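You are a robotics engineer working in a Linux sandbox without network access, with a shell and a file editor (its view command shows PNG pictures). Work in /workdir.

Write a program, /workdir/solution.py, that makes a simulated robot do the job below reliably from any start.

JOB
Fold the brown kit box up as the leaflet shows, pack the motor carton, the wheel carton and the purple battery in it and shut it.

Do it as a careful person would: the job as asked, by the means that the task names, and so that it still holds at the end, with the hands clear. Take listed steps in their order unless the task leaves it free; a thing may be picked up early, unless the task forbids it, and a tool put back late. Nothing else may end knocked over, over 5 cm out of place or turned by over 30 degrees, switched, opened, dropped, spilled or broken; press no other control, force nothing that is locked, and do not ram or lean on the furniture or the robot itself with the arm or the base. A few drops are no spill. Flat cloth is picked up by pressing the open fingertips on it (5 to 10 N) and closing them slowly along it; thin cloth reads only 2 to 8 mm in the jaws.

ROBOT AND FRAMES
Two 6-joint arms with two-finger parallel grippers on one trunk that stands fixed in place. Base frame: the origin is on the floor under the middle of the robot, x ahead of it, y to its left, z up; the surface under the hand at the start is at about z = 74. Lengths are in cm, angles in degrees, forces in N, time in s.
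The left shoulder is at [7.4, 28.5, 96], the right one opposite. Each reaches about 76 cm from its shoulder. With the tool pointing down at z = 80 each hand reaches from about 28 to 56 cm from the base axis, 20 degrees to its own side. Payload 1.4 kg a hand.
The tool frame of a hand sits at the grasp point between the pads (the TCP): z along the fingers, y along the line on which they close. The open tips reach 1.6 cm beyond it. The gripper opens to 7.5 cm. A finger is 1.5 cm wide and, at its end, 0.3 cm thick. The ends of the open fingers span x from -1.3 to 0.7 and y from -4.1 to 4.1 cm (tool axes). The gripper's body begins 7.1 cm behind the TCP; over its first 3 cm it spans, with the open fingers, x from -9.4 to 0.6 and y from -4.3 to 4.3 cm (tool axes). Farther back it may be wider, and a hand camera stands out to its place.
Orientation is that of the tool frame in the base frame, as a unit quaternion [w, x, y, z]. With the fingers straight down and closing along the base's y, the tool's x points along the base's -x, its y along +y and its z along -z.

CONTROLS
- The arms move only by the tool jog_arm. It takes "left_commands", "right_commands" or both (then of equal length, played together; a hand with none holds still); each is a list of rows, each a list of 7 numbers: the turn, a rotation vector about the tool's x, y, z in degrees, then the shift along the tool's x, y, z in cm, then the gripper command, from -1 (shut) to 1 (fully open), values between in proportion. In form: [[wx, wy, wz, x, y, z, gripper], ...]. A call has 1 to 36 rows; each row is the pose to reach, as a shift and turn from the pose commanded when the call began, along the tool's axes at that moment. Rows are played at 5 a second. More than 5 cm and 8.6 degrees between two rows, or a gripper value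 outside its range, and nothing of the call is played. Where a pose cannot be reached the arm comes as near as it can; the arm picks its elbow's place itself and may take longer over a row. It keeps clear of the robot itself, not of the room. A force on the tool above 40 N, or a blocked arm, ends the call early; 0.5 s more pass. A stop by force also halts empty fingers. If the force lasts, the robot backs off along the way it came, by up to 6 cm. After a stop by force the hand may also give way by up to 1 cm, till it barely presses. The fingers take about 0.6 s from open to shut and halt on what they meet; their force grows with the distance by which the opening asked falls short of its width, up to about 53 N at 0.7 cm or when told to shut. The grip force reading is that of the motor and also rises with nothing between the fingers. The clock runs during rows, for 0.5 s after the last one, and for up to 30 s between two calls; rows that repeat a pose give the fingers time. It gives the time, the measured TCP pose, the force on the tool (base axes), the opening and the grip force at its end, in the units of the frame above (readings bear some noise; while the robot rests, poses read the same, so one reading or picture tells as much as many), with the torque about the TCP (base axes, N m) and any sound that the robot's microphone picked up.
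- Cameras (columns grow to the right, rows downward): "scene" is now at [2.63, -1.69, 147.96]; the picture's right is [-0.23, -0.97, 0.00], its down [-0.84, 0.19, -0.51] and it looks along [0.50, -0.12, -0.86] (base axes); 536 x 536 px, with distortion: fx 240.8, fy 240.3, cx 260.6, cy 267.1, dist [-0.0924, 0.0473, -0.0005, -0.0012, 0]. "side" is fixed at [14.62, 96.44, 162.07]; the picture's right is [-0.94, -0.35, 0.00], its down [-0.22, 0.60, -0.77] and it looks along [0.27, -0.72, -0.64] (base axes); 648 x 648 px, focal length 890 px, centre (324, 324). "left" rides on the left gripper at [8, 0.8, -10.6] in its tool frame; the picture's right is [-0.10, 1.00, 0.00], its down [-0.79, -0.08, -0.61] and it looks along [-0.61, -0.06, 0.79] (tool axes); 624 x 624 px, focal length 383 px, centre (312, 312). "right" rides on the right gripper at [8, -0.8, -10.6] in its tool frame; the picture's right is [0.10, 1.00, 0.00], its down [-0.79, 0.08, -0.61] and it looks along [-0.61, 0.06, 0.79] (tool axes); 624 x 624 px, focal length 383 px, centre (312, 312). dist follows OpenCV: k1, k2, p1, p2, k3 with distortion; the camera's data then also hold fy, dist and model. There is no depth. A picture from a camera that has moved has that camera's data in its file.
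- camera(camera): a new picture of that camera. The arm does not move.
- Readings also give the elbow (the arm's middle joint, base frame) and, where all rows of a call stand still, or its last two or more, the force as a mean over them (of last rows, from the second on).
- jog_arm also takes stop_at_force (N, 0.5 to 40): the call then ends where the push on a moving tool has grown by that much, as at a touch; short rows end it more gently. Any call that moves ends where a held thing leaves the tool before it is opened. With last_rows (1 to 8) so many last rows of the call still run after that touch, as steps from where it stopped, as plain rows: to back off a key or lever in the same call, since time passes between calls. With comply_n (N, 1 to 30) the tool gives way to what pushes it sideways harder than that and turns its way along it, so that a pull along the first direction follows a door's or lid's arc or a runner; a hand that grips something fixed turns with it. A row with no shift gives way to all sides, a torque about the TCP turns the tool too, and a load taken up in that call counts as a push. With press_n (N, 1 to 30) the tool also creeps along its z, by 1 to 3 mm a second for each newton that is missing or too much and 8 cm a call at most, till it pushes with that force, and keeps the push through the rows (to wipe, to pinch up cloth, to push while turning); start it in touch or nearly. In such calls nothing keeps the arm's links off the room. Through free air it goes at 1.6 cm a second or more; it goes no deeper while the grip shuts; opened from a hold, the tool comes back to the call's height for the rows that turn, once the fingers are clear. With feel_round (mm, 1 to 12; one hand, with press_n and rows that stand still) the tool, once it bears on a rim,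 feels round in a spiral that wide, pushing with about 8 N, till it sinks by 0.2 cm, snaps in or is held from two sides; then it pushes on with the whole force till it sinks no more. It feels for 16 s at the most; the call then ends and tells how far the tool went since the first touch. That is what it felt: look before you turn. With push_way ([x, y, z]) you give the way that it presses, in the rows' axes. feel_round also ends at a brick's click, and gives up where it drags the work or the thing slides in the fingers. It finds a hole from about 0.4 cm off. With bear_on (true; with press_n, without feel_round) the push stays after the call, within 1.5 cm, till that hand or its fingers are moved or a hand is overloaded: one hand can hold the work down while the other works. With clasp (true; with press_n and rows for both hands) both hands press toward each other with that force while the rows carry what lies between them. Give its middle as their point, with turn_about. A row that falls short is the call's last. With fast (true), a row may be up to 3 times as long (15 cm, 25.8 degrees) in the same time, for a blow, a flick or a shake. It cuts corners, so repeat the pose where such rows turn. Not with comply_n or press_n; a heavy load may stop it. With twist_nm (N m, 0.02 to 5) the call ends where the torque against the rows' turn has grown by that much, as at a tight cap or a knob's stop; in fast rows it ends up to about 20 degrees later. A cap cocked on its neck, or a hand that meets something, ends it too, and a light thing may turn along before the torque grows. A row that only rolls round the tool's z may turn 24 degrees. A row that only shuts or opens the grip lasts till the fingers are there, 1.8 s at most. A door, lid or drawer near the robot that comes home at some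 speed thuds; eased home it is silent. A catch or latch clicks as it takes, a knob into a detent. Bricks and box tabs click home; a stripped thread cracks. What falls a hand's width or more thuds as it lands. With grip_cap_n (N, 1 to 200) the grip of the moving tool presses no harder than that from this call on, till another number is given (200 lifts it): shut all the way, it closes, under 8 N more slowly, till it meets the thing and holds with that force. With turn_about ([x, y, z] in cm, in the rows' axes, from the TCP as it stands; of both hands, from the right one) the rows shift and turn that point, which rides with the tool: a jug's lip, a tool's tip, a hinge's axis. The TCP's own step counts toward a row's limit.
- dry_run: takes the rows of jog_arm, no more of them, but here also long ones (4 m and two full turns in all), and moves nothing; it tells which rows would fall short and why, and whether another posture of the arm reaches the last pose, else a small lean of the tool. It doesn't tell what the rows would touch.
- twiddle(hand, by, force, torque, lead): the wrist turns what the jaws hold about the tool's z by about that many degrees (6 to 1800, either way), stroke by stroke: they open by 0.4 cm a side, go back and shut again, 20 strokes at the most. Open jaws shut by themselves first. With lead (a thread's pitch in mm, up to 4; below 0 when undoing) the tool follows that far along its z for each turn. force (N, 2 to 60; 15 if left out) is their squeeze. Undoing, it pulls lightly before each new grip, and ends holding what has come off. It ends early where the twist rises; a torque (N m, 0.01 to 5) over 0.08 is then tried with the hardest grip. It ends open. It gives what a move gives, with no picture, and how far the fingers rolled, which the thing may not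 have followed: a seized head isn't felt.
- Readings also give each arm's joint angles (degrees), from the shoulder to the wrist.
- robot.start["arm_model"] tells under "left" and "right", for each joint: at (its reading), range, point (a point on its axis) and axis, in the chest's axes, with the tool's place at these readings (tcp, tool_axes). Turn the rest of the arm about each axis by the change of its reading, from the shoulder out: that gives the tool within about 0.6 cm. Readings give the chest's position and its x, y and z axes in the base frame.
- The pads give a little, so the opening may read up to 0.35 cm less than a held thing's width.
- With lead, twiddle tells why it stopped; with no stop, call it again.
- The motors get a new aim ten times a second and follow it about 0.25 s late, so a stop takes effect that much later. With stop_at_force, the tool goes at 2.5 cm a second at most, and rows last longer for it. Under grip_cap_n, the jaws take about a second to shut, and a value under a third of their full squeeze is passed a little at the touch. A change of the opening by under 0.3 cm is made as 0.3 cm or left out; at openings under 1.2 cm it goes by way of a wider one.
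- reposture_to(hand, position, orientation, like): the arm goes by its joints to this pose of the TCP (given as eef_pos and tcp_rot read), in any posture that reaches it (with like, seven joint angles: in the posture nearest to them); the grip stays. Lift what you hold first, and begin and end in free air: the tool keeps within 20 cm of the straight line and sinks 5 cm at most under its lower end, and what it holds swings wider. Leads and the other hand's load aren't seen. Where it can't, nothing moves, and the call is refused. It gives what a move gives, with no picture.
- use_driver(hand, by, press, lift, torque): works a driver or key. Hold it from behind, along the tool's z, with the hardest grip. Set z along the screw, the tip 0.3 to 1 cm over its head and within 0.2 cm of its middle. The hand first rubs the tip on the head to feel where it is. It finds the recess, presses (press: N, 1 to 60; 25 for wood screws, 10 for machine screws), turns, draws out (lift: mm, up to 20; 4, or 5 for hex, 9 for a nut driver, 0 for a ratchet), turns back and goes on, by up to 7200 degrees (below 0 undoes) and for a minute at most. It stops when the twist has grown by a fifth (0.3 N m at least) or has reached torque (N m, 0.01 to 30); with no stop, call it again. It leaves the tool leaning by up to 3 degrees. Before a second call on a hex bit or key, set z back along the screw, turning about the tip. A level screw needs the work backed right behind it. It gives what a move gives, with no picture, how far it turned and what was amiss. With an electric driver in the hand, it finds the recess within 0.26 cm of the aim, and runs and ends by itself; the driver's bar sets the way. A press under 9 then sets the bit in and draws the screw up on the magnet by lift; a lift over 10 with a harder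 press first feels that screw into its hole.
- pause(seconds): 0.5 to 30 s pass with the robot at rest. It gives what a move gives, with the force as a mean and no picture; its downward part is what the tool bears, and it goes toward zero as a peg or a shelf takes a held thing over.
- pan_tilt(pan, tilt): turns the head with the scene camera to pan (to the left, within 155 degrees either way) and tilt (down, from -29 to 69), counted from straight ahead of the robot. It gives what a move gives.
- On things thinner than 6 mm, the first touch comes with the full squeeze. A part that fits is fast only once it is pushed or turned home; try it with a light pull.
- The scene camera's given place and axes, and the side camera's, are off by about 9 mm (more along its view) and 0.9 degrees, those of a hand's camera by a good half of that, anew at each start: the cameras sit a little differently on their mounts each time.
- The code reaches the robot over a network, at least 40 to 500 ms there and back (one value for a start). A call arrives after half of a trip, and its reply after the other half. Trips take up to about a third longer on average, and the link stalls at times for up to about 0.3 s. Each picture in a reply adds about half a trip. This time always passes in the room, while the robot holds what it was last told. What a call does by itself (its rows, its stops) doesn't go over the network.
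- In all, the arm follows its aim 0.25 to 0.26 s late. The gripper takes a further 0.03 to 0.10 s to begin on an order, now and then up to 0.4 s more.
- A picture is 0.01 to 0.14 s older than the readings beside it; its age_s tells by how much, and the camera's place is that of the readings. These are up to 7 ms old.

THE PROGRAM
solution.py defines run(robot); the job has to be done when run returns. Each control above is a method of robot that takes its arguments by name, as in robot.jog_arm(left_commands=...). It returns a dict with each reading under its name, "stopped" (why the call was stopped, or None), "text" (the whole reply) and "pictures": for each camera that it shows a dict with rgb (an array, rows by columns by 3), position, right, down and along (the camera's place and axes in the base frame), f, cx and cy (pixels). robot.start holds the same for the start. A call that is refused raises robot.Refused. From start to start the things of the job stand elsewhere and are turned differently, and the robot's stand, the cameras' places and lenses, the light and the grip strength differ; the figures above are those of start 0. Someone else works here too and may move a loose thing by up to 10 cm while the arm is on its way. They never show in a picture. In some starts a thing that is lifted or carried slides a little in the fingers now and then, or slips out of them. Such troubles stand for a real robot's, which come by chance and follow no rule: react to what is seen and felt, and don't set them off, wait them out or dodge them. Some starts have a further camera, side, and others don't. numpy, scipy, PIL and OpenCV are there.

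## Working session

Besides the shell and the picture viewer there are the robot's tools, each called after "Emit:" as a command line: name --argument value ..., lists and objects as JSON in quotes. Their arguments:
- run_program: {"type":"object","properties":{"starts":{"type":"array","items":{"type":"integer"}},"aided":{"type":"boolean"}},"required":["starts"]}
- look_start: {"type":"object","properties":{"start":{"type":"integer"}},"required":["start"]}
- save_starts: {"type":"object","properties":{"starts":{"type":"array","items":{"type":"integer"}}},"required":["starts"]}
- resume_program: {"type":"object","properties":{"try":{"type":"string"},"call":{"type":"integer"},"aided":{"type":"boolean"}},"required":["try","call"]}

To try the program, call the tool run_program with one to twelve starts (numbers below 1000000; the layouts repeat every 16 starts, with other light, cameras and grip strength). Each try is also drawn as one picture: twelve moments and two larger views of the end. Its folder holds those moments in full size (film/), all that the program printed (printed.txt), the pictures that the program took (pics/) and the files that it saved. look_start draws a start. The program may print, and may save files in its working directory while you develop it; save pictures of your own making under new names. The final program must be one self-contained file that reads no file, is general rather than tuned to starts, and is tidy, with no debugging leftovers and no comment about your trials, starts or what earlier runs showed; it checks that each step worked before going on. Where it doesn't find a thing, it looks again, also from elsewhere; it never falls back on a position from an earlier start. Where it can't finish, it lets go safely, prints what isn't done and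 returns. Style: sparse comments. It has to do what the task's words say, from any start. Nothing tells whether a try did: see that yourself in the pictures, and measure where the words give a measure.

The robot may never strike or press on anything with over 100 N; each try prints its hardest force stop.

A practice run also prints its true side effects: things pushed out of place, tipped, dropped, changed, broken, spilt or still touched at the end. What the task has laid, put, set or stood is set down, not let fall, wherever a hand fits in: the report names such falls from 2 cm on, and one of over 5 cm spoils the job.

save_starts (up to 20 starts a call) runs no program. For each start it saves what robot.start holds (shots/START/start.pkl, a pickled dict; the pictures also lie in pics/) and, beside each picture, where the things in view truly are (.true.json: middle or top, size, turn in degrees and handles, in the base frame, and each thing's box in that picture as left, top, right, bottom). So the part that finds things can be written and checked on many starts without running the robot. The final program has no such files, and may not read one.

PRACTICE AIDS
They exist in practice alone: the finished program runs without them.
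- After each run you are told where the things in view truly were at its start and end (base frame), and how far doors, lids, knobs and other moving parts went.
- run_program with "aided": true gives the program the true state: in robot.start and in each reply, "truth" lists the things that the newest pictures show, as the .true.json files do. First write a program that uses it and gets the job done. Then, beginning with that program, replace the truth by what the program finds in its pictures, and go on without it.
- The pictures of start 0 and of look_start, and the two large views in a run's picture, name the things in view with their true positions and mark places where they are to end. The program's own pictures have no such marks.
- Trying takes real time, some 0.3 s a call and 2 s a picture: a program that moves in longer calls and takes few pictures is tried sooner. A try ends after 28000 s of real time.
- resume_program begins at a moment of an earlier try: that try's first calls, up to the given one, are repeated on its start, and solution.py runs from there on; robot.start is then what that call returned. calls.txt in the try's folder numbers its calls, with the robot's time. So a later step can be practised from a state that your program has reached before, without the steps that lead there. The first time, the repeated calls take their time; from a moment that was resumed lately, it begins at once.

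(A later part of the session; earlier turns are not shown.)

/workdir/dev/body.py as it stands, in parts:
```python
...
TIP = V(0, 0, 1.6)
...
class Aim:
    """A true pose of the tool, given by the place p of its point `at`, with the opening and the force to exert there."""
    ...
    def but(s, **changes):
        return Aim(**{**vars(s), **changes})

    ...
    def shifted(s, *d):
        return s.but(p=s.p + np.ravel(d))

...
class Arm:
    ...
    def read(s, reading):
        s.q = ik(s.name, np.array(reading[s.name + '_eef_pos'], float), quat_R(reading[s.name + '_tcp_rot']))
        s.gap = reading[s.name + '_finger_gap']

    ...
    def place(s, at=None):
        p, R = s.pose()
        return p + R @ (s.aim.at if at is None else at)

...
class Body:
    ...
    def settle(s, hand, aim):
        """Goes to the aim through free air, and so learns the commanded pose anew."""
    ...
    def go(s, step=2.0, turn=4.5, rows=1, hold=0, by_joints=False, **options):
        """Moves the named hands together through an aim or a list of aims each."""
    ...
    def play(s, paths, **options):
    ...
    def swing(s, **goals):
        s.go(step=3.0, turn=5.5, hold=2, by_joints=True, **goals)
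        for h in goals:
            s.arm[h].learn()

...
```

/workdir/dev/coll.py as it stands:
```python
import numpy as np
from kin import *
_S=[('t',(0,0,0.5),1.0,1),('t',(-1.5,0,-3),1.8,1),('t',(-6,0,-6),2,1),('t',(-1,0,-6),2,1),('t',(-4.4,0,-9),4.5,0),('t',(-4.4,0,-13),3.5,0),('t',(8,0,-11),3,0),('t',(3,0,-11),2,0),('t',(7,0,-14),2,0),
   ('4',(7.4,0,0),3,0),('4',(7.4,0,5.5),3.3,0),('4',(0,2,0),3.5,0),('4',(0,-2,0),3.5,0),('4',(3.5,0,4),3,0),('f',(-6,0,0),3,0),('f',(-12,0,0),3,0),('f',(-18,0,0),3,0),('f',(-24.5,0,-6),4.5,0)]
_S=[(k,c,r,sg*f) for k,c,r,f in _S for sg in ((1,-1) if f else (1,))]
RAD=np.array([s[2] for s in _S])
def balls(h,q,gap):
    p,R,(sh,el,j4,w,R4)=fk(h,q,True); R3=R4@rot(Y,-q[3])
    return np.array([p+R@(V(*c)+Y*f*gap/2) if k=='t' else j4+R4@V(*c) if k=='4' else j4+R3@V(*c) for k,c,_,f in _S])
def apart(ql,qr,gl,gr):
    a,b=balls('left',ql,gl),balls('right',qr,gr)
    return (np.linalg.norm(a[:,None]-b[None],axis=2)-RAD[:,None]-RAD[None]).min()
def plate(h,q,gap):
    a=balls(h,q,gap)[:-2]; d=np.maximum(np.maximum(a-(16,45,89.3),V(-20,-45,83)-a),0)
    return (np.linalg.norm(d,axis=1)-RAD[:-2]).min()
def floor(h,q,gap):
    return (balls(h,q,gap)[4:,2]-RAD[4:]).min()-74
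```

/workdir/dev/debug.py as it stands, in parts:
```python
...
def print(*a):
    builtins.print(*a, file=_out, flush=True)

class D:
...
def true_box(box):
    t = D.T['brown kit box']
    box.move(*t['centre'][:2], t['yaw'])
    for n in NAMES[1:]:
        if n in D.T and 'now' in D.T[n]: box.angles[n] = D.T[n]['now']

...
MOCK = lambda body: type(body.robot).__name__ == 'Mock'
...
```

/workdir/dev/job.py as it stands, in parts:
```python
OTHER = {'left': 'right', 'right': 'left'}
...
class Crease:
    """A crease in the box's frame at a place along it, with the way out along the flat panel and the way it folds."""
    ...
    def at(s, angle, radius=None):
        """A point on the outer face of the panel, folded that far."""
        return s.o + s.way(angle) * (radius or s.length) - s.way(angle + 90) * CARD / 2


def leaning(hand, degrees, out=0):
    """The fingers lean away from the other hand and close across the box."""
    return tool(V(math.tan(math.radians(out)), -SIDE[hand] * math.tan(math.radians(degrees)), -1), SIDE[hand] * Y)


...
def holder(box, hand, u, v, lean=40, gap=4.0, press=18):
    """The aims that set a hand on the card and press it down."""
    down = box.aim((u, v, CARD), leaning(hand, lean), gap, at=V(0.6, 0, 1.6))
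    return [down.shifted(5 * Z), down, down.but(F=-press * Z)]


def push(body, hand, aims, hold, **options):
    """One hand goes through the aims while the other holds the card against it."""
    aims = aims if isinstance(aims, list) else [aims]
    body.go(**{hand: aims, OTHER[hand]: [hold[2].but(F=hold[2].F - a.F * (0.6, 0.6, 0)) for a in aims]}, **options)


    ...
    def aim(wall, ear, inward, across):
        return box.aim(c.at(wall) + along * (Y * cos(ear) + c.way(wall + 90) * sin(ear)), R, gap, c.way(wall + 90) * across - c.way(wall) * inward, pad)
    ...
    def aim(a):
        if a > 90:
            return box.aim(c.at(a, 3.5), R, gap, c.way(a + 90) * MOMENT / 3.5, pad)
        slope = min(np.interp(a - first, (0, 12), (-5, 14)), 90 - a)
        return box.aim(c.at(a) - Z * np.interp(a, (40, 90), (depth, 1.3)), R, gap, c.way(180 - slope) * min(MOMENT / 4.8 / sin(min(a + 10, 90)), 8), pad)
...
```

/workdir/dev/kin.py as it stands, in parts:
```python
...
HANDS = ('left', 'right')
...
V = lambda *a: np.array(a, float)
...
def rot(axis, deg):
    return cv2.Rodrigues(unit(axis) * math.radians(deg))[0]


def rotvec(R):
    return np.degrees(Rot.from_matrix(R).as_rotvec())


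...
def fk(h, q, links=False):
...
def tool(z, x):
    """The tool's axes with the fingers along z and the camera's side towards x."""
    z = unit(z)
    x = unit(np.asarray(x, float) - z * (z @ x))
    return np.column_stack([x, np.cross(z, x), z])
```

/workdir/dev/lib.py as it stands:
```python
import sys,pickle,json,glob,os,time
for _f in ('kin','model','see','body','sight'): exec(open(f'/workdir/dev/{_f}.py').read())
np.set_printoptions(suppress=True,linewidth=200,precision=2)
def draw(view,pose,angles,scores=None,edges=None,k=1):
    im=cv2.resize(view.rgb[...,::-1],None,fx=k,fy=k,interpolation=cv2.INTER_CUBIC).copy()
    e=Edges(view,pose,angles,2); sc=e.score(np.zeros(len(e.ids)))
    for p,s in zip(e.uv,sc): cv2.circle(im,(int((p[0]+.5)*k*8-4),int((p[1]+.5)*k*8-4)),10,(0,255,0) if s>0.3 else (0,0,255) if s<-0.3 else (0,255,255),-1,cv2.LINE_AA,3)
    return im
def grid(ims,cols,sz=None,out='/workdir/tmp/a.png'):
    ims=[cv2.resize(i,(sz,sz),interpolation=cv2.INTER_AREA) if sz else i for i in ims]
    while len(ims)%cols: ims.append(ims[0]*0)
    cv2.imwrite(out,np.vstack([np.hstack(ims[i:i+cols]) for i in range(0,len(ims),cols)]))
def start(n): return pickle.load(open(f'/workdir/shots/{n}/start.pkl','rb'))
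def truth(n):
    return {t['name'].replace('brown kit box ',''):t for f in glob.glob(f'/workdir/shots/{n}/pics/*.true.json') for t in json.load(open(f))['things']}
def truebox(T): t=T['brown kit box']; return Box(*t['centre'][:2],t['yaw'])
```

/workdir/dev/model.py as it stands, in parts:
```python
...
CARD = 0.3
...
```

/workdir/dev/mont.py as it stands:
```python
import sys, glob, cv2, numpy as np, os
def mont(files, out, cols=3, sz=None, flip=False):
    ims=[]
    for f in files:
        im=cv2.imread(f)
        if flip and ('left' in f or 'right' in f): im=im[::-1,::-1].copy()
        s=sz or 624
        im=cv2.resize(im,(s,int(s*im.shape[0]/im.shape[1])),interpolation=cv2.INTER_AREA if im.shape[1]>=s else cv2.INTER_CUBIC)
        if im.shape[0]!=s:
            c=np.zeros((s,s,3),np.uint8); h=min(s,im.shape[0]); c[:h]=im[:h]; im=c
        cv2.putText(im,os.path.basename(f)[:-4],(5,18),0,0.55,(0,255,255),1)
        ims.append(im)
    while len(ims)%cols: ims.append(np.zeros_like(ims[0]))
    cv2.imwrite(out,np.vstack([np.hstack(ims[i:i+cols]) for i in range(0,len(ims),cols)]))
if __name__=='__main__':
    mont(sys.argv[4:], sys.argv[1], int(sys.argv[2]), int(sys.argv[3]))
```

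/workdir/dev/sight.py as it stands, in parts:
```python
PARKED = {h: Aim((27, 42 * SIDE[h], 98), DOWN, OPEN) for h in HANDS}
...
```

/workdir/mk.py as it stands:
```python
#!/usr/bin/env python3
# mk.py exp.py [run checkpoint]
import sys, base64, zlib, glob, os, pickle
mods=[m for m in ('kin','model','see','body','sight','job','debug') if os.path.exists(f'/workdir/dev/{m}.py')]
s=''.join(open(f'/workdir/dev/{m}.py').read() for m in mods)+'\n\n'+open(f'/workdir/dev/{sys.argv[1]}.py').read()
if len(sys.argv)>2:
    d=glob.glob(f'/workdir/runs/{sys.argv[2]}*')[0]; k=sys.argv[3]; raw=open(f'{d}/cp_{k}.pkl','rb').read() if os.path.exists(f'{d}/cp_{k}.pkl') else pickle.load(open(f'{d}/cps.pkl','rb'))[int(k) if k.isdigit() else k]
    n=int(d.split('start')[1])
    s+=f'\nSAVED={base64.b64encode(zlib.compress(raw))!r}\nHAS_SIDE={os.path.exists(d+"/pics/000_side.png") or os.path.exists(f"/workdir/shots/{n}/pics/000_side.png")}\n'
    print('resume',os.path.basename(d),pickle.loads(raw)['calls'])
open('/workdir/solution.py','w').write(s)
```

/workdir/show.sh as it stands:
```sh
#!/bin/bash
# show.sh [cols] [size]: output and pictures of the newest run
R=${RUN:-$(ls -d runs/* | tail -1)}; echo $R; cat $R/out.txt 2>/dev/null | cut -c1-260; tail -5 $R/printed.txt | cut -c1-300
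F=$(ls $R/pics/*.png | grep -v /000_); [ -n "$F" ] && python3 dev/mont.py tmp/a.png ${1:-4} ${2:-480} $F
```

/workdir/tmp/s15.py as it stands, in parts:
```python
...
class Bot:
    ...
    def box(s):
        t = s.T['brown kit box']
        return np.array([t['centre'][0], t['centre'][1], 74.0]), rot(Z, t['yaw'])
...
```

```bash
cd /workdir; ./show.sh 4 400
```

```text
runs/058_start11
[38 111s] start 0.5: box 0.0 0.0 0.1 y0 t0 | RBE 13 RS 6 | l 12.8,11.4,1.1 e -0.8,0.2,-0.7 F -9,-1,0 g 5.1/4
[39 112s] start 0.5: box 0.0 0.0 0.1 y0 t0 | RBE 26 RS 11 | l 12.5,11.2,2.1 e -0.9,0.1,-0.5 F -9,-1,-1 g 5.1/4
[40 113s] start 0.3: box 0.0 0.0 0.1 y0 t0 | RBE 30 RS 14 | l 12.4,11.1,2.5 e -0.8,0.2,-0.5 F -9,-1,-2 g 5.1/4
[41 114s] start 0.3: box 0.0 0.0 0.1 y0 t0 | RBE 34 RS 16 | l 12.3,11.0,2.7 e -0.5,0.1,-0.8 F -9,-0,-2 g 5.1/5
[42 115s] start 0.6: box 0.0 0.0 0.1 y0 t0 | RBE 37 RS 22 | l 11.8,10.9,3.3 e -0.6,0.0,-1.0 F -9,-0,-2 g 5.1/4
[43 116s] start 0.8: box 0.0 0.0 0.3 y0 t1 | RBE 37 LBE 1 BW 1 RS 27 | l 11.5,11.0,3.6 e -0.7,0.1,-1.0 F -9,-0,-3 g 5.1/5
[46 123s] look: box 0.0 0.1 0.1 y0 t0 | RBE 17 LBE 1 RS 13
   !! 50 stopped in row 2 (right hand): the arm was blocked (hand on something outside); the commanded pose is now the measured one
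start_side ('left',) stopped in row 2 (right hand): the arm was blocked (hand on something outside); the commanded pose is now the measured one
[53 133s] look: box 0.1 -0.0 0.1 y0 t0 | LBE 1 RBE 17 RS 13
[56 140s] sweep: box 0.0 0.0 0.1 y0 t0 | RS 16 RBE 17 LBE 1 | l 12.9,1.0,0.1 e -0.8,-0.0,-0.5 F -7,0,2 g 6.1/3
[57 141s] sweep: box 0.0 0.0 0.1 y0 t0 | RS 29 RBE 17 LBE 1 | l 12.6,1.0,1.2 e -0.6,-0.0,-0.4 F -6,0,2 g 6.1/3
[58 143s] sweep: box 0.0 0.0 0.1 y0 t0 | RS 52 RBE 17 LBE 1 | l 11.5,1.0,2.6 e -0.2,-0.0,-0.4 F -5,-0,1 g 6.1/3
[59 144s] sweep: box 0.0 0.0 0.1 y0 t0 | RS 84 RBE 17 LBE 1 | l 9.1,1.0,3.7 e -0.2,-0.0,0.0 F -4,-1,-2 g 6.1/2
   !! 60 left hand out of reach, approached as far as the arm can: row 1 (row 1: the arm would meet the other arm; short by 0.9 cm and 1.0 degrees)
raise_side ('right',) a move fell short
   !! 61 the right forearm leant on something, up to 5 N
FAILED reposture_to was refused: it found no way there; nothing moved ['exp:910', 'attempt:902', 'settle:476']
[61 146s] at failure: box 0.0 0.0 0.1 y0 t0 | RS 45 RBE 17 LBE 1 | l 6.1,0.8,7.7 e 0.0,0.0,0.0 F -2,-0,1 g 6.0/0 | r -5.6,-1.2,0.1 e 0.0,-0.0,0.0 F -6,-7,8 g 4.0/0
```

```bash
cd /workdir; ls runs/058_start11/pics runs/058_start11/film; python3 dev/mont.py tmp/a.png 2 648 $(ls runs/058_start11/pics/*side.png | tail -1) $(ls runs/058_start11/film/* | tail -1)
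```

```text
runs/058_start11/film:
00_99s.png
01_105s.png
02_105s.png
03_111s.png
04_119s.png
05_119s.png
06_128s.png
07_128s.png
08_135s.png
09_143s.png
10_143s.png
11_146s.png

runs/058_start11/pics:
050_side.json
050_side.png
065_side.json
065_side.png
073_side.json
073_side.png
085_side.json
085_side.png
```

View /workdir/tmp/a.png

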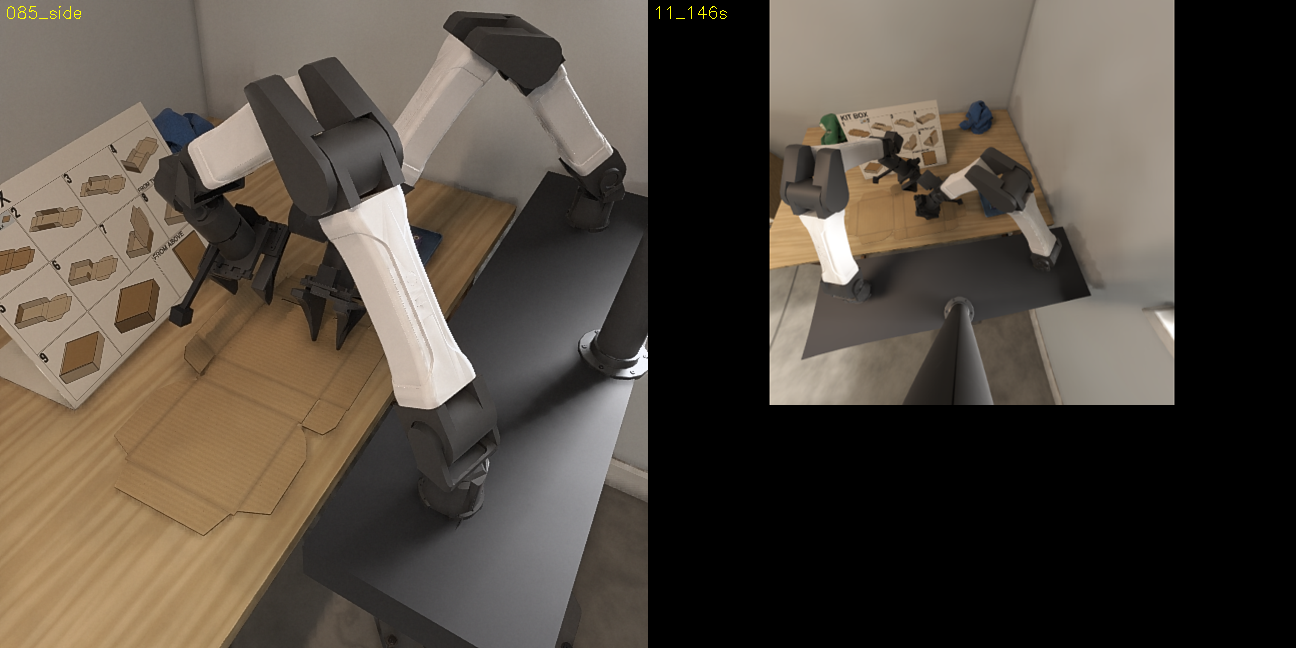

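```bash
cd /workdir; cat > tmp/blk.py <<'E'
exec(open('/workdir/dev/lib.py').read())
rows=[]
for d in sorted(glob.glob('/workdir/runs/0[3-9]*')):
    if not os.path.exists(d+'/cps.pkl'): continue
    for k,raw in pickle.load(open(d+'/cps.pkl','rb')).items():
        S=pickle.loads(raw)
        for h,a in S['arms'].items():
            e=a['sent']-a['q']; p,R=fk(h,a['sent']); p2,R2=fk(h,a['q'])
            rows.append((d[-11:-8],k,h[0],*e,np.linalg.norm(p-p2),np.linalg.norm(rotvec(R@R2.T))))
for j in range(8):
    r=sorted(rows,key=lambda r:r[3+j]); print(j,[(x[0],x[1],x[2],round(x[3+j],1)) for x in r[:2]+r[-3:]])
for x in rows:
    if x[0] in('051','057','058') and x[2]=='r' and x[1] in (47,50,51,52,53): print(x[:3],np.array(x[3:]).round(1))
E
python3 tmp/blk.py | sed 's/np.float64//g'; grep -l blocked runs/*/out.txt | tr '\n' ' '; grep -h -B1 'blocked' runs/0[2-4][0-8]*/out.txt | cut -c1-170 | head -20
```

```text
0 [('057', 53, 'r', (-3.6)), ('057', 52, 'r', (-3.5)), ('038', 34, 'l', (2.2)), ('038', 36, 'l', (2.2)), ('040', 36, 'r', (5.4))]
1 [('040', 36, 'r', (-10.3)), ('058', 61, 'r', (-7.0)), ('057', 38, 'r', (7.5)), ('057', 37, 'r', (7.7)), ('057', 42, 'r', (7.7))]
2 [('036', 36, 'r', (-2.8)), ('036', 37, 'r', (-2.7)), ('049', 40, 'l', (4.6)), ('049', 41, 'l', (5.3)), ('040', 36, 'r', (6.4))]
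3 [('036', 33, 'r', (-11.3)), ('036', 34, 'r', (-11.0)), ('058', 40, 'l', (14.1)), ('058', 41, 'l', (14.1)), ('058', 42, 'l', (14.2))]
4 [('/03', 52, 'l', (-6.9)), ('036', 33, 'l', (-6.7)), ('058', 39, 'r', (8.7)), ('051', 38, 'r', (9.2)), ('051', 37, 'r', (9.3))]
5 [('057', 53, 'r', (-3.5)), ('037', 35, 'r', (-3.4)), ('/03', 52, 'l', (3.6)), ('049', 41, 'l', (4.1)), ('040', 36, 'r', (5.4))]
6 [('037', 36, 'l', (0.0)), ('037', 36, 'r', (0.0)), ('057', 42, 'r', (13.0)), ('057', 38, 'r', (13.2)), ('057', 37, 'r', (13.2))]
7 [('037', 36, 'l', (0.0)), ('037', 36, 'r', (0.0)), ('036', 33, 'l', (21.0)), ('049', 41, 'l', (22.1)), ('051', 47, 'l', (23.9))]
('051', 47, 'r') [-2.  -1.6 -2.6 -7.3  8.2 -2.9  7.9 15.3]
('057', 50, 'r') [-2.9 -2.7 -2.2 -5.1  7.6 -2.8  8.4 13.9]
('057', 51, 'r') [-3.2 -2.8 -2.  -4.1  7.4 -3.1  8.1 13.1]
('057', 52, 'r') [-3.5 -2.5 -2.3 -2.7  7.2 -3.4  7.9 12.2]
('057', 53, 'r') [-3.6 -1.8 -1.7 -3.6  6.5 -3.5  7.3 11.4]
('058', 53, 'r') [-0.1 -1.7 -0.7  1.5  0.   0.   1.7  0.9]
runs/018_start6/out.txt runs/022_start3/out.txt runs/037_start11/out.txt runs/038_start11/out.txt runs/049_start11/out.txt runs/051_start11/out.txt runs/052_start11/out.txt runs/054_start11/out.txt runs/058_start11/out.txt [40 106s] a 30 f 19 g 6.1: box 0.2 -0.0 0.1 y0 t0 | RS 3 | l 7.1,1.0,0.1 e -0.0,-0.0,-0.2 F -1,0,-18 g 6.2/0
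   !! 43 stopped in row 8 (left hand): the arm was blocked (hand on something outside); the commanded pose is now the measured one
FAILED stopped in row 8 (left hand): the arm was blocked (hand on something outside); the commanded pose is now the measured one ['exp:787', 'go:498', 'play:522']
--
[35 97s] a 12: box 0.0 0.0 0.1 y0 t0 | LS 11 RS 10 | l 7.8,-0.2,0.1 e -0.9,-0.2,-0.3 F -9,0,-7 g 6.1/3 | r -8.6,-0.2,0.3 e 0.1,-0.2,-0.1 F 10,-1,-8 g 6.2/2
   !! 36 stopped in row 2 (left hand): the arm was blocked (hand on something outside); the commanded pose is now the measured one
FAILED stopped in row 2 (left hand): the arm was blocked (hand on something outside); the commanded pose is now the measured one ['exp:811', '<lambda>:805', 'go:498']
--
[36 97s] a 12: box 0.4 0.1 0.1 y0 t0 | LS 10 RS 11 | l 8.1,-0.1,0.2 e -0.4,-0.1,-0.2 F -9,-0,-5 g 6.6/3 | r -7.9,-0.1,0.3 e 0.6,-0.1,-0.1 F 9,-0,-7 g 6.7/4
   !! 37 stopped in row 1 (left hand): the arm was blocked (hand on something outside); the commanded pose is now the measured one
FAILED stopped in row 1 (left hand): the arm was blocked (hand on something outside); the commanded pose is now the measured one ['exp:811', '<lambda>:805', 'go:498']
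```

```bash
cd /workdir; cat > dev/e35.py <<'E'
def exp(body, box):
    true_box(box)
    body.swing(left=PARKED['left'])
    arm = body.arm['right']
    A = box.aim((0, -4, CARD), tool(V(0.1, 0.3, -1), -Y))
    for P in (20, 10):
        B = A.but(F=-P * Z)
        tests = {'hold': [B] * 10, 'slow more': [A.but(F=-(P + 0.2 * k) * Z) for k in range(10)], 'slow less': [A.but(F=-(P - 0.4 * k) * Z) for k in range(10)],
                 'side .1': [B.shifted(0.1 * k * X) for k in range(10)], 'side .3': [B.shifted(0.3 * k * X) for k in range(8)], 'side y': [B.shifted(0.3 * k * Y) for k in range(8)],
                 'roll': [B.but(R=rot(Y, -2 * k) @ B.R) for k in range(10)], 'roll back': [B.but(R=rot(Y, 1.5 * k) @ B.R) for k in range(8)], 'yaw': [B.but(R=rot(Z, 2 * k) @ B.R) for k in range(10)]}
        for name, path in tests.items():
            try:
                body.swing(right=A.shifted(2 * Z))
                body.go(right=[A, B], hold=1)
                p = arm.place()
                body.play({'right': path})
                print(P, name, 'ok', (arm.place() - p).round(1))
                body.go(right=[A, A.shifted(2 * Z)])
            except Trouble as e:
                print(P, name, str(e)[:30])
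                body.settle('right', A.shifted(3 * Z))
E
./mk.py e35 049 34; python3 dev/mock.py 11
```

```text
resume 049_start11 34
mock ok 155
```

Emit:
resume_program --try "049_start11" --call 34

```text
start 11: the program ran to its end; ended at 251 s after 73 calls; force stops 0; side effects: none; picture: runs/059_start11/film.png
truly, at the start (base frame, cm): brown kit box middle [38.7, 5.2, 74.1], turned 9.0 degrees; motor carton middle [48.6, -21.8, 75.9], turned -85.0 degrees; brown kit box inside top [38.7, 5.4, 74.3], turned 9.0 degrees; wheel carton middle [41.2, -22.2, 75.6], turned -85.0 degrees; purple battery middle [33.7, -22.6, 75.2], turned -90.0 degrees; blue parts tray middle [41.2, -22.2, 74.6], turned -87.0 degrees; brown kit box inner wall middle [41.3, -11.1, 74.1], turned to 0.0 degrees (shut 90.0, open 0.0); brown kit box left side middle [27.3, 3.4, 74.1], turned to 0.0 degrees (shut 90.0, open 0.0); brown kit box left front ear middle [29.0, -7.7, 74.1], turned to -0.0 degrees (shut 90.0, open 0.0); brown kit box wall top middle [40.9, -8.4, 74.1], turned to -0.0 degrees (shut 90.0, open 0.0); brown kit box front wall middle [40.4, -5.7, 74.1], turned to -0.0 degrees (shut 90.0, open 0.0); brown kit box left back ear middle [25.6, 14.3, 74.1], turned to 0.0 degrees (shut 90.0, open 0.0); brown kit box back wall middle [37.0, 16.2, 74.1], turned to -0.0 degrees (shut 90.0, open 0.0); brown kit box right front ear middle [51.9, -4.1, 74.1], turned to -0.0 degrees (shut 90.0, open 0.0); brown kit box left lid wing middle [24.9, 25.3, 74.1], turned to 0.0 degrees (shut 90.0, open 0.0); brown kit box right side middle [50.1, 7.0, 74.1], turned to 0.0 degrees (shut 90.0, open 0.0)
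truly, at the end (base frame, cm): brown kit box middle [39.3, 10.3, 74.1], turned 3.0 degrees; motor carton middle [48.6, -21.8, 75.9], turned -85.0 degrees; brown kit box inside top [39.3, 10.5, 74.3], turned 3.0 degrees; purple battery middle [33.7, -22.6, 75.2], turned -90.0 degrees; brown kit box front wall middle [39.9, -0.7, 74.2], turned to 0.1 degrees (shut 90.0, open 0.0); brown kit box wall top middle [40.0, -3.5, 74.2], turned to 0.0 degrees (shut 90.0, open 0.0); brown kit box inner wall middle [40.2, -6.1, 74.2], turned to -0.0 degrees (shut 90.0, open 0.0); brown kit box left side middle [27.7, 9.7, 74.2], turned to 0.1 degrees (shut 90.0, open 0.0); brown kit box right side middle [50.8, 11.0, 74.2], turned to 0.2 degrees (shut 90.0, open 0.0); brown kit box left front ear middle [28.3, -1.5, 74.2], turned to 0.0 degrees (shut 90.0, open 0.0); brown kit box right front ear middle [51.4, -0.3, 74.2], turned to 0.1 degrees (shut 90.0, open 0.0); brown kit box back wall middle [38.7, 21.4, 74.2], turned to 0.0 degrees (shut 90.0, open 0.0); brown kit box left back ear middle [27.2, 20.7, 74.2], turned to 0.0 degrees (shut 90.0, open 0.0); brown kit box right back ear middle [50.2, 22.0, 74.2], turned to 0.0 degrees (shut 90.0, open 0.0); brown kit box lid middle [38.1, 31.9, 74.2], turned to -0.0 degrees (shut 90.0, open 0.0); brown kit box lid flap middle [37.6, 42.0, 74.2], turned to 0.4 degrees (shut 90.0, open 0.0)
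truly, parts that move: brown kit box inner wall turns from 90 (shut) to 0 (open) degrees: 0 at the start, 0 to 0 on the way, -0 at the end; brown kit box left side turns from 90 (shut) to 0 (open) degrees: 0 at the start, 0 to 0.1 on the way, 0.1 at the end; brown kit box left front ear turns from 90 (shut) to 0 (open) degrees: -0 at the start, -0 to -0 on the way, 0 at the end; brown kit box wall top turns from 90 (shut) to 0 (open) degrees: -0 at the start, -0 to -0 on the way, 0 at the end; brown kit box front wall turns from 90 (shut) to 0 (open) degrees: -0 at the start, -0 to 0.1 on the way, 0.1 at the end; brown kit box left back ear turns from 90 (shut) to 0 (open) degrees: 0 at the start, 0 to 0 on the way, 0 at the end; brown kit box back wall turns from 90 (shut) to 0 (open) degrees: -0 at the start, -0 to 0.4 on the way, 0 at the end; brown kit box right front ear turns from 90 (shut) to 0 (open) degrees: -0 at the start, -0 to 0.1 on the way, 0.1 at the end
```

```bash
cd /workdir; ./show.sh 4 400
```

```text
runs/059_start11
20 hold ok [0. 0. 0.]
20 slow more ok [-0.2 -0.1 -0.2]
20 slow less ok [0.3 0.1 0.2]
20 side .1 ok [0.2 0.  0. ]
20 side .3 ok [ 0.2 -0.1 -0. ]
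20 side y ok [0.  0.4 0.1]
20 roll ok [-0.2  0.2  0.1]
20 roll back ok [0.3 0.  0.1]
20 yaw ok [-0.1 -0.1  0. ]
10 hold ok [ 0. -0. -0.]
10 slow more ok [-0.  -0.  -0.1]
10 slow less ok [ 0.1 -0.1  0.1]
10 side .1 ok [ 0.1 -0.1 -0. ]
10 side .3 ok [ 0.3 -0.2 -0. ]
10 side y ok [-0.1  0.1 -0. ]
10 roll ok [-0.1  0.2  0.2]
10 roll back ok [ 0.1 -0.1 -0. ]
10 yaw ok [-0.1 -0.1 -0. ]
```

```bash
cd /workdir; cat >> tmp/blk.py <<'E'
print()
for x in rows:
    if (x[0] in('051','057') and x[2]=='l' and x[1] in (47,50,51,52,53)) or (x[0] in ('037','038') and x[1] in (35,36) and x[2]=='l') or (x[0]=='049' and x[1]==41 and x[2]=='l'): print(x[:3],np.array(x[3:]).round(1))
E
python3 tmp/blk.py | sed 's/np.float64//g' | tail -11;  OFF=1 SOL=/workdir/runs/058_start11/solution.py python3 dev/mock.py 11 | grep -v near | sed 's/\. / /g; s/  */ /g' | sed -n 8,14p
```

```text
('037', 35, 'l') [ 2.1  2.6  3.2 11.2 -3.1  3.4  9.1 18.1]
('037', 36, 'l') [0. 0. 0. 0. 0. 0. 0. 0.]
('038', 35, 'l') [ 2.1  1.8  2.7 10.6 -3.3  3.2  8.  16.3]
('038', 36, 'l') [ 2.2  1.9  2.7 11.1 -3.2  3.3  8.3 16.7]
('049', 41, 'l') [ 0.9  6.1  5.3 10.1 -6.1  4.1 12.9 22.1]
('051', 47, 'l') [ 0.8  7.1  4.5 10.7  4.9  2.  12.4 23.9]
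('057', 50, 'l') [-0.1  5.9  3.3  6.   6.9  0.8  8.9 17.2]
('057', 51, 'l') [-0.   5.9  3.4  6.   6.9  0.9  8.9 17.2]
('057', 52, 'l') [-0.1  5.9  3.4  5.9  6.9  0.8  8.8 17. ]
('057', 53, 'l') [-0.1  5.8  3.3  5.6  7.   0.8  8.7 16.7]
43 push:726 [ 2 8 4 14 8 3.] 13.4
45 start_side:753 [ 1 8 5 10 7 2.] 15.2
58 raise_side:775 [0 7 4 9 4 1.] 12.3
59 push:726 [ 1 7 4 11 8 3.] 11.7
60 push:726 [ 1 7 3 11 8 3.] 10.3
66 raise_side:782 [1 7 4 9 6 1.] 12.3
69 push:726 [ 2 7 5 10 7 3.] 12.4
```

```bash
cd /workdir; python3 - <<'E'
exec(open('/workdir/dev/lib.py').read())
for run,calls in (('058',(48,49,50)),('057',(49,50,51)),('051',(46,47,48)),('054',(37,38)),('052',(71,72))):
    log,_=pickle.load(open(f'runs/{run}_start11/log.pkl','rb'))
    for n,c,r in log:
        if n in calls: print(run,n,r['clock'],*[f"{h} {np.round(r[h+'_eef_pos'],1)} F {np.round(r[h+'_force'])} M {np.round(r[h+'_moment'],1)}" for h in HANDS])
E
```

```text
058 48 128.0 left [43.7 23.3 75.3] F [ 0.  1. 18.] M [-0.1 -0.1 -0. ] right [26.  21.5 77.4] F [-6. -8.  7.] M [-0.1  0.3  0. ]
058 49 129.6 left [43.2 23.1 75.2] F [ 1. -0. 19.] M [-0.1 -0.3  0.1] right [27.  21.4 77.7] F [-8.  0. -2.] M [0.  0.2 0. ]
058 50 131.1 left [43.8 23.  75.7] F [2. 0. 4.] M [ 0.  -0.1  0.1] right [26.5 21.6 77.6] F [-0.  2.  0.] M [ 0.  -0.1 -0. ]
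057 49 128.5 left [43.3 23.2 75.2] F [ 2.  1. 19.] M [-0.1 -0.2  0. ] right [26.9 21.3 77.7] F [-7. -4. -3.] M [0.1 0.2 0.1]
057 50 129.7 left [43.2 23.1 75.2] F [ 5. -0. 19.] M [-0.1 -0.2  0.1] right [27.  21.3 77.8] F [-9. -1. -4.] M [ 0.   0.2 -0. ]
057 51 130.9 left [43.2 23.1 75.2] F [ 4. -0. 19.] M [-0.1 -0.2  0.1] right [27.1 21.2 78.6] F [-8. -0. -4.] M [ 0.1  0.1 -0.1]
051 46 129.0 left [44.1 12.  75.4] F [-1.  0. 22.] M [-0.  -0.4  0. ] right [26.   8.8 77.3] F [-4. -7. 10.] M [-0.1  0.3 -0. ]
051 47 130.8 left [43.6 12.  75.2] F [ 2.  2. 24.] M [-0.  -0.6  0.1] right [27.4  8.6 77.6] F [-9. -2. -4.] M [0.1 0.2 0.1]
051 48 132.2 left [44.3 11.8 75.8] F [1. 1. 3.] M [ 0.1 -0.1  0. ] right [26.9  8.8 77.7] F [-1.  0. -0.] M [ 0.1 -0.  -0.1]
054 37 110.1 left [50.  12.5 75.6] F [ 5. -0. 12.] M [-0.1  0.1 -0. ] right [32.1  8.  76.4] F [-3. -2. 22.] M [-0.1 -0.1 -0.2]
054 38 112.3 left [50.6 12.5 75.8] F [1. 0. 3.] M [0.  0.2 0. ] right [32.5  8.3 76.9] F [-1. -2.  5.] M [-0.1 -0.1 -0.1]
052 71 180.6 left [47.3 32.6 76.3] F [ 5.  1. 16.] M [ 0.   0.4 -0.1] right [ 27.3 -41.7  99.5] F [ 1.  0. -0.] M [ 0.1  0.  -0. ]
052 72 182.9 left [47.6 32.7 77.2] F [ 3. -0.  1.] M [-0.   0.4 -0. ] right [ 27.3 -41.6  99.5] F [-1.  0. -0.] M [ 0. -0. -0.]
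```

```bash
cd /workdir; cat > dev/e35.py <<'E'
def exp(body, box):
    true_box(box)
    for s, v, down in ((-1, 11, 2), (-1, 11, -1), (-1, 0, 2), (1, 11, 2), (1, 11, -1)):
        hand = 'left' if s > 0 else 'right'
        arm, other, gap = body.arm[hand], OTHER[hand], 5.0
        c = Crease(box, 'right side' if s > 0 else 'left side', v, 4.55 if v else 4.8)
        R = rot(c.t, -4) @ leaning(hand, 32, 0 if s > 0 else 5)
        aim = lambda N, T: box.aim(c.at(0), R, gap, Z * T - c.n * N, V(0.6, np.sign(R[:, 1] @ c.n) * gap / 2, 1.6))
        hold = holder(box, other, -9 * s, v - s, press=16)
        out = box.R @ c.n
        log = []
        try:
            body.swing(**{hand: aim(0, 0).shifted(out + 5 * Z), other: hold[0]})
            body.go(**{hand: [aim(0, 0).shifted(0.7 * out + Z), aim(0, -2).shifted(0.7 * out), aim(2, -2)], other: hold[1:]}, step=1)
            for N in range(7, 14):
                push(body, hand, aim(N, -down), hold, rows=3)
                e = arm.sent - arm.q
                log.append(f"{N}:{np.linalg.norm(fk(hand, arm.sent)[0] - fk(hand, arm.q)[0]):.1f}cm/{np.linalg.norm(D.last[hand + '_force']):.0f}N/{abs(e).max():.0f}")
            body.go(**{hand: [aim(0, 0), aim(0, 0).shifted(out + 3 * Z)], other: hold[::-1]})
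        except Trouble as e:
            log.append(str(e)[:60])
            if not MOCK(body):
                for h in HANDS: body.settle(h, Aim(body.arm[h].place(TIP) + 5 * Z, body.arm[h].aim.R))
        print(hand, v, down, *log); true_box(box)
E
./mk.py e35 049 34; python3 dev/mock.py 11
```

```text
resume 049_start11 34
mock ok 93
  near push:726 arms/sent/plate/table/joint/bend [ 12.1  -1.1   5.1   2.2  31.2 -18.6]
  near exp:923 arms/sent/plate/table/joint/bend [ 10.8  -0.1   3.2   2.2  31.2 -15.4]
```

Emit:
resume_program --try "049_start11" --call 34 --aided true

```text
start 11: the program ran to its end; ended at 187 s after 51 calls; force stops 0; side effects: none; picture: runs/060_start11/film.png
truly, at the start (base frame, cm): brown kit box middle [38.7, 5.2, 74.1], turned 9.0 degrees; motor carton middle [48.6, -21.8, 75.9], turned -85.0 degrees; brown kit box inside top [38.7, 5.4, 74.3], turned 9.0 degrees; wheel carton middle [41.2, -22.2, 75.6], turned -85.0 degrees; purple battery middle [33.7, -22.6, 75.2], turned -90.0 degrees; blue parts tray middle [41.2, -22.2, 74.6], turned -87.0 degrees; brown kit box inner wall middle [41.3, -11.1, 74.1], turned to 0.0 degrees (shut 90.0, open 0.0); brown kit box left side middle [27.3, 3.4, 74.1], turned to 0.0 degrees (shut 90.0, open 0.0); brown kit box left front ear middle [29.0, -7.7, 74.1], turned to -0.0 degrees (shut 90.0, open 0.0); brown kit box wall top middle [40.9, -8.4, 74.1], turned to -0.0 degrees (shut 90.0, open 0.0); brown kit box front wall middle [40.4, -5.7, 74.1], turned to -0.0 degrees (shut 90.0, open 0.0); brown kit box left back ear middle [25.6, 14.3, 74.1], turned to 0.0 degrees (shut 90.0, open 0.0); brown kit box back wall middle [37.0, 16.2, 74.1], turned to -0.0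 degrees (shut 90.0, open 0.0); brown kit box right front ear middle [51.9, -4.1, 74.1], turned to -0.0 degrees (shut 90.0, open 0.0); brown kit box left lid wing middle [24.9, 25.3, 74.1], turned to 0.0 degrees (shut 90.0, open 0.0); brown kit box right side middle [50.1, 7.0, 74.1], turned to 0.0 degrees (shut 90.0, open 0.0)
truly, at the end (base frame, cm): brown kit box middle [39.2, 10.3, 74.1], turned 3.0 degrees; brown kit box inside top [39.2, 10.5, 74.3], turned 3.0 degrees; purple battery middle [33.7, -22.6, 75.2], turned -90.0 degrees; brown kit box right back ear middle [50.2, 21.8, 74.2], turned to 0.6 degrees (shut 90.0, open 0.0); brown kit box left back ear middle [27.1, 20.8, 74.2], turned to 0.1 degrees (shut 90.0, open 0.0); brown kit box back wall middle [38.7, 21.4, 74.1], turned to 0.0 degrees (shut 90.0, open 0.0); brown kit box left side middle [27.6, 9.8, 74.2], turned to 0.1 degrees (shut 90.0, open 0.0); brown kit box right lid wing middle [48.7, 32.7, 74.2], turned to 0.4 degrees (shut 90.0, open 0.0); brown kit box right side middle [50.7, 10.8, 74.2], turned to 0.0 degrees (shut 90.0, open 0.0); brown kit box left lid wing middle [27.6, 31.8, 74.2], turned to 0.3 degrees (shut 90.0, open 0.0); brown kit box lid middle [38.2, 31.9, 74.1], turned to -0.0 degrees (shut 90.0, open 0.0); box leaflet middle [69.7, 18.1, 87.3], turned -85.0 degrees; brown kit box left front ear middle [28.1, -1.4, 74.2], turned to 0.0 degrees (shut 90.0, open 0.0); brown kit box front wall middle [39.6, -0.7, 74.2], turned to 0.0 degrees (shut 90.0, open 0.0); brown kit box right front ear middle [51.2, -0.4, 74.2], turned to 0.1 degrees (shut 90.0, open 0.0); brown kit box lid flap middle [37.8, 42.0, 74.2], turned to 0.4 degrees (shut 90.0, open 0.0)
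truly, parts that move: brown kit box inner wall turns from 90 (shut) to 0 (open) degrees: 0 at the start, 0 to 0 on the way, 0 at the end; brown kit box left side turns from 90 (shut) to 0 (open) degrees: 0 at the start, 0 to 0.1 on the way, 0.1 at the end; brown kit box left front ear turns from 90 (shut) to 0 (open) degrees: -0 at the start, -0 to -0 on the way, 0 at the end; brown kit box wall top turns from 90 (shut) to 0 (open) degrees: -0 at the start, -0 to -0 on the way, 0 at the end; brown kit box front wall turns from 90 (shut) to 0 (open) degrees: -0 at the start, -0 to -0 on the way, 0 at the end; brown kit box left back ear turns from 90 (shut) to 0 (open) degrees: 0 at the start, 0 to 0.1 on the way, 0.1 at the end; brown kit box back wall turns from 90 (shut) to 0 (open) degrees: -0 at the start, -0 to 0.1 on the way, 0 at the end; brown kit box right front ear turns from 90 (shut) to 0 (open) degrees: -0 at the start, -0 to 0.1 on the way, 0.1 at the end
```

```bash
cd /workdir; ./show.sh 4 400
```

```text
runs/060_start11
right 11 2 7:4.4cm/13N/6 8:5.0cm/14N/7 9:5.7cm/13N/8 10:6.4cm/15N/9 11:7.0cm/15N/10 12:7.7cm/15N/11 13:8.4cm/17N/12
right 11 -1 7:5.1cm/15N/5 8:5.8cm/14N/6 9:6.5cm/16N/7 10:7.2cm/16N/8 11:7.9cm/18N/9 12:8.6cm/18N/10 13:9.3cm/19N/11
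   !! 63 stopped in row 3 (left hand): the arm was blocked (hand on something outside); the commanded pose is now the measured one
right 0 2 7:4.1cm/13N/6 8:4.8cm/14N/6 9:5.4cm/15N/7 10:6.1cm/14N/8 11:6.8cm/15N/9 12:7.5cm/16N/10 stopped in row 3 (left hand): the arm was blocked (hand on s
left 11 2 7:5.8cm/10N/9 8:6.6cm/9N/10 9:7.4cm/10N/12 10:8.2cm/11N/13 11:9.0cm/12N/15 12:9.8cm/12N/16 13:10.3cm/15N/18
left 11 -1 7:5.0cm/12N/9 8:5.8cm/9N/10 9:6.6cm/14N/11 10:7.4cm/10N/13 11:8.2cm/13N/15 12:9.0cm/12N/16 13:9.8cm/14N/17
```

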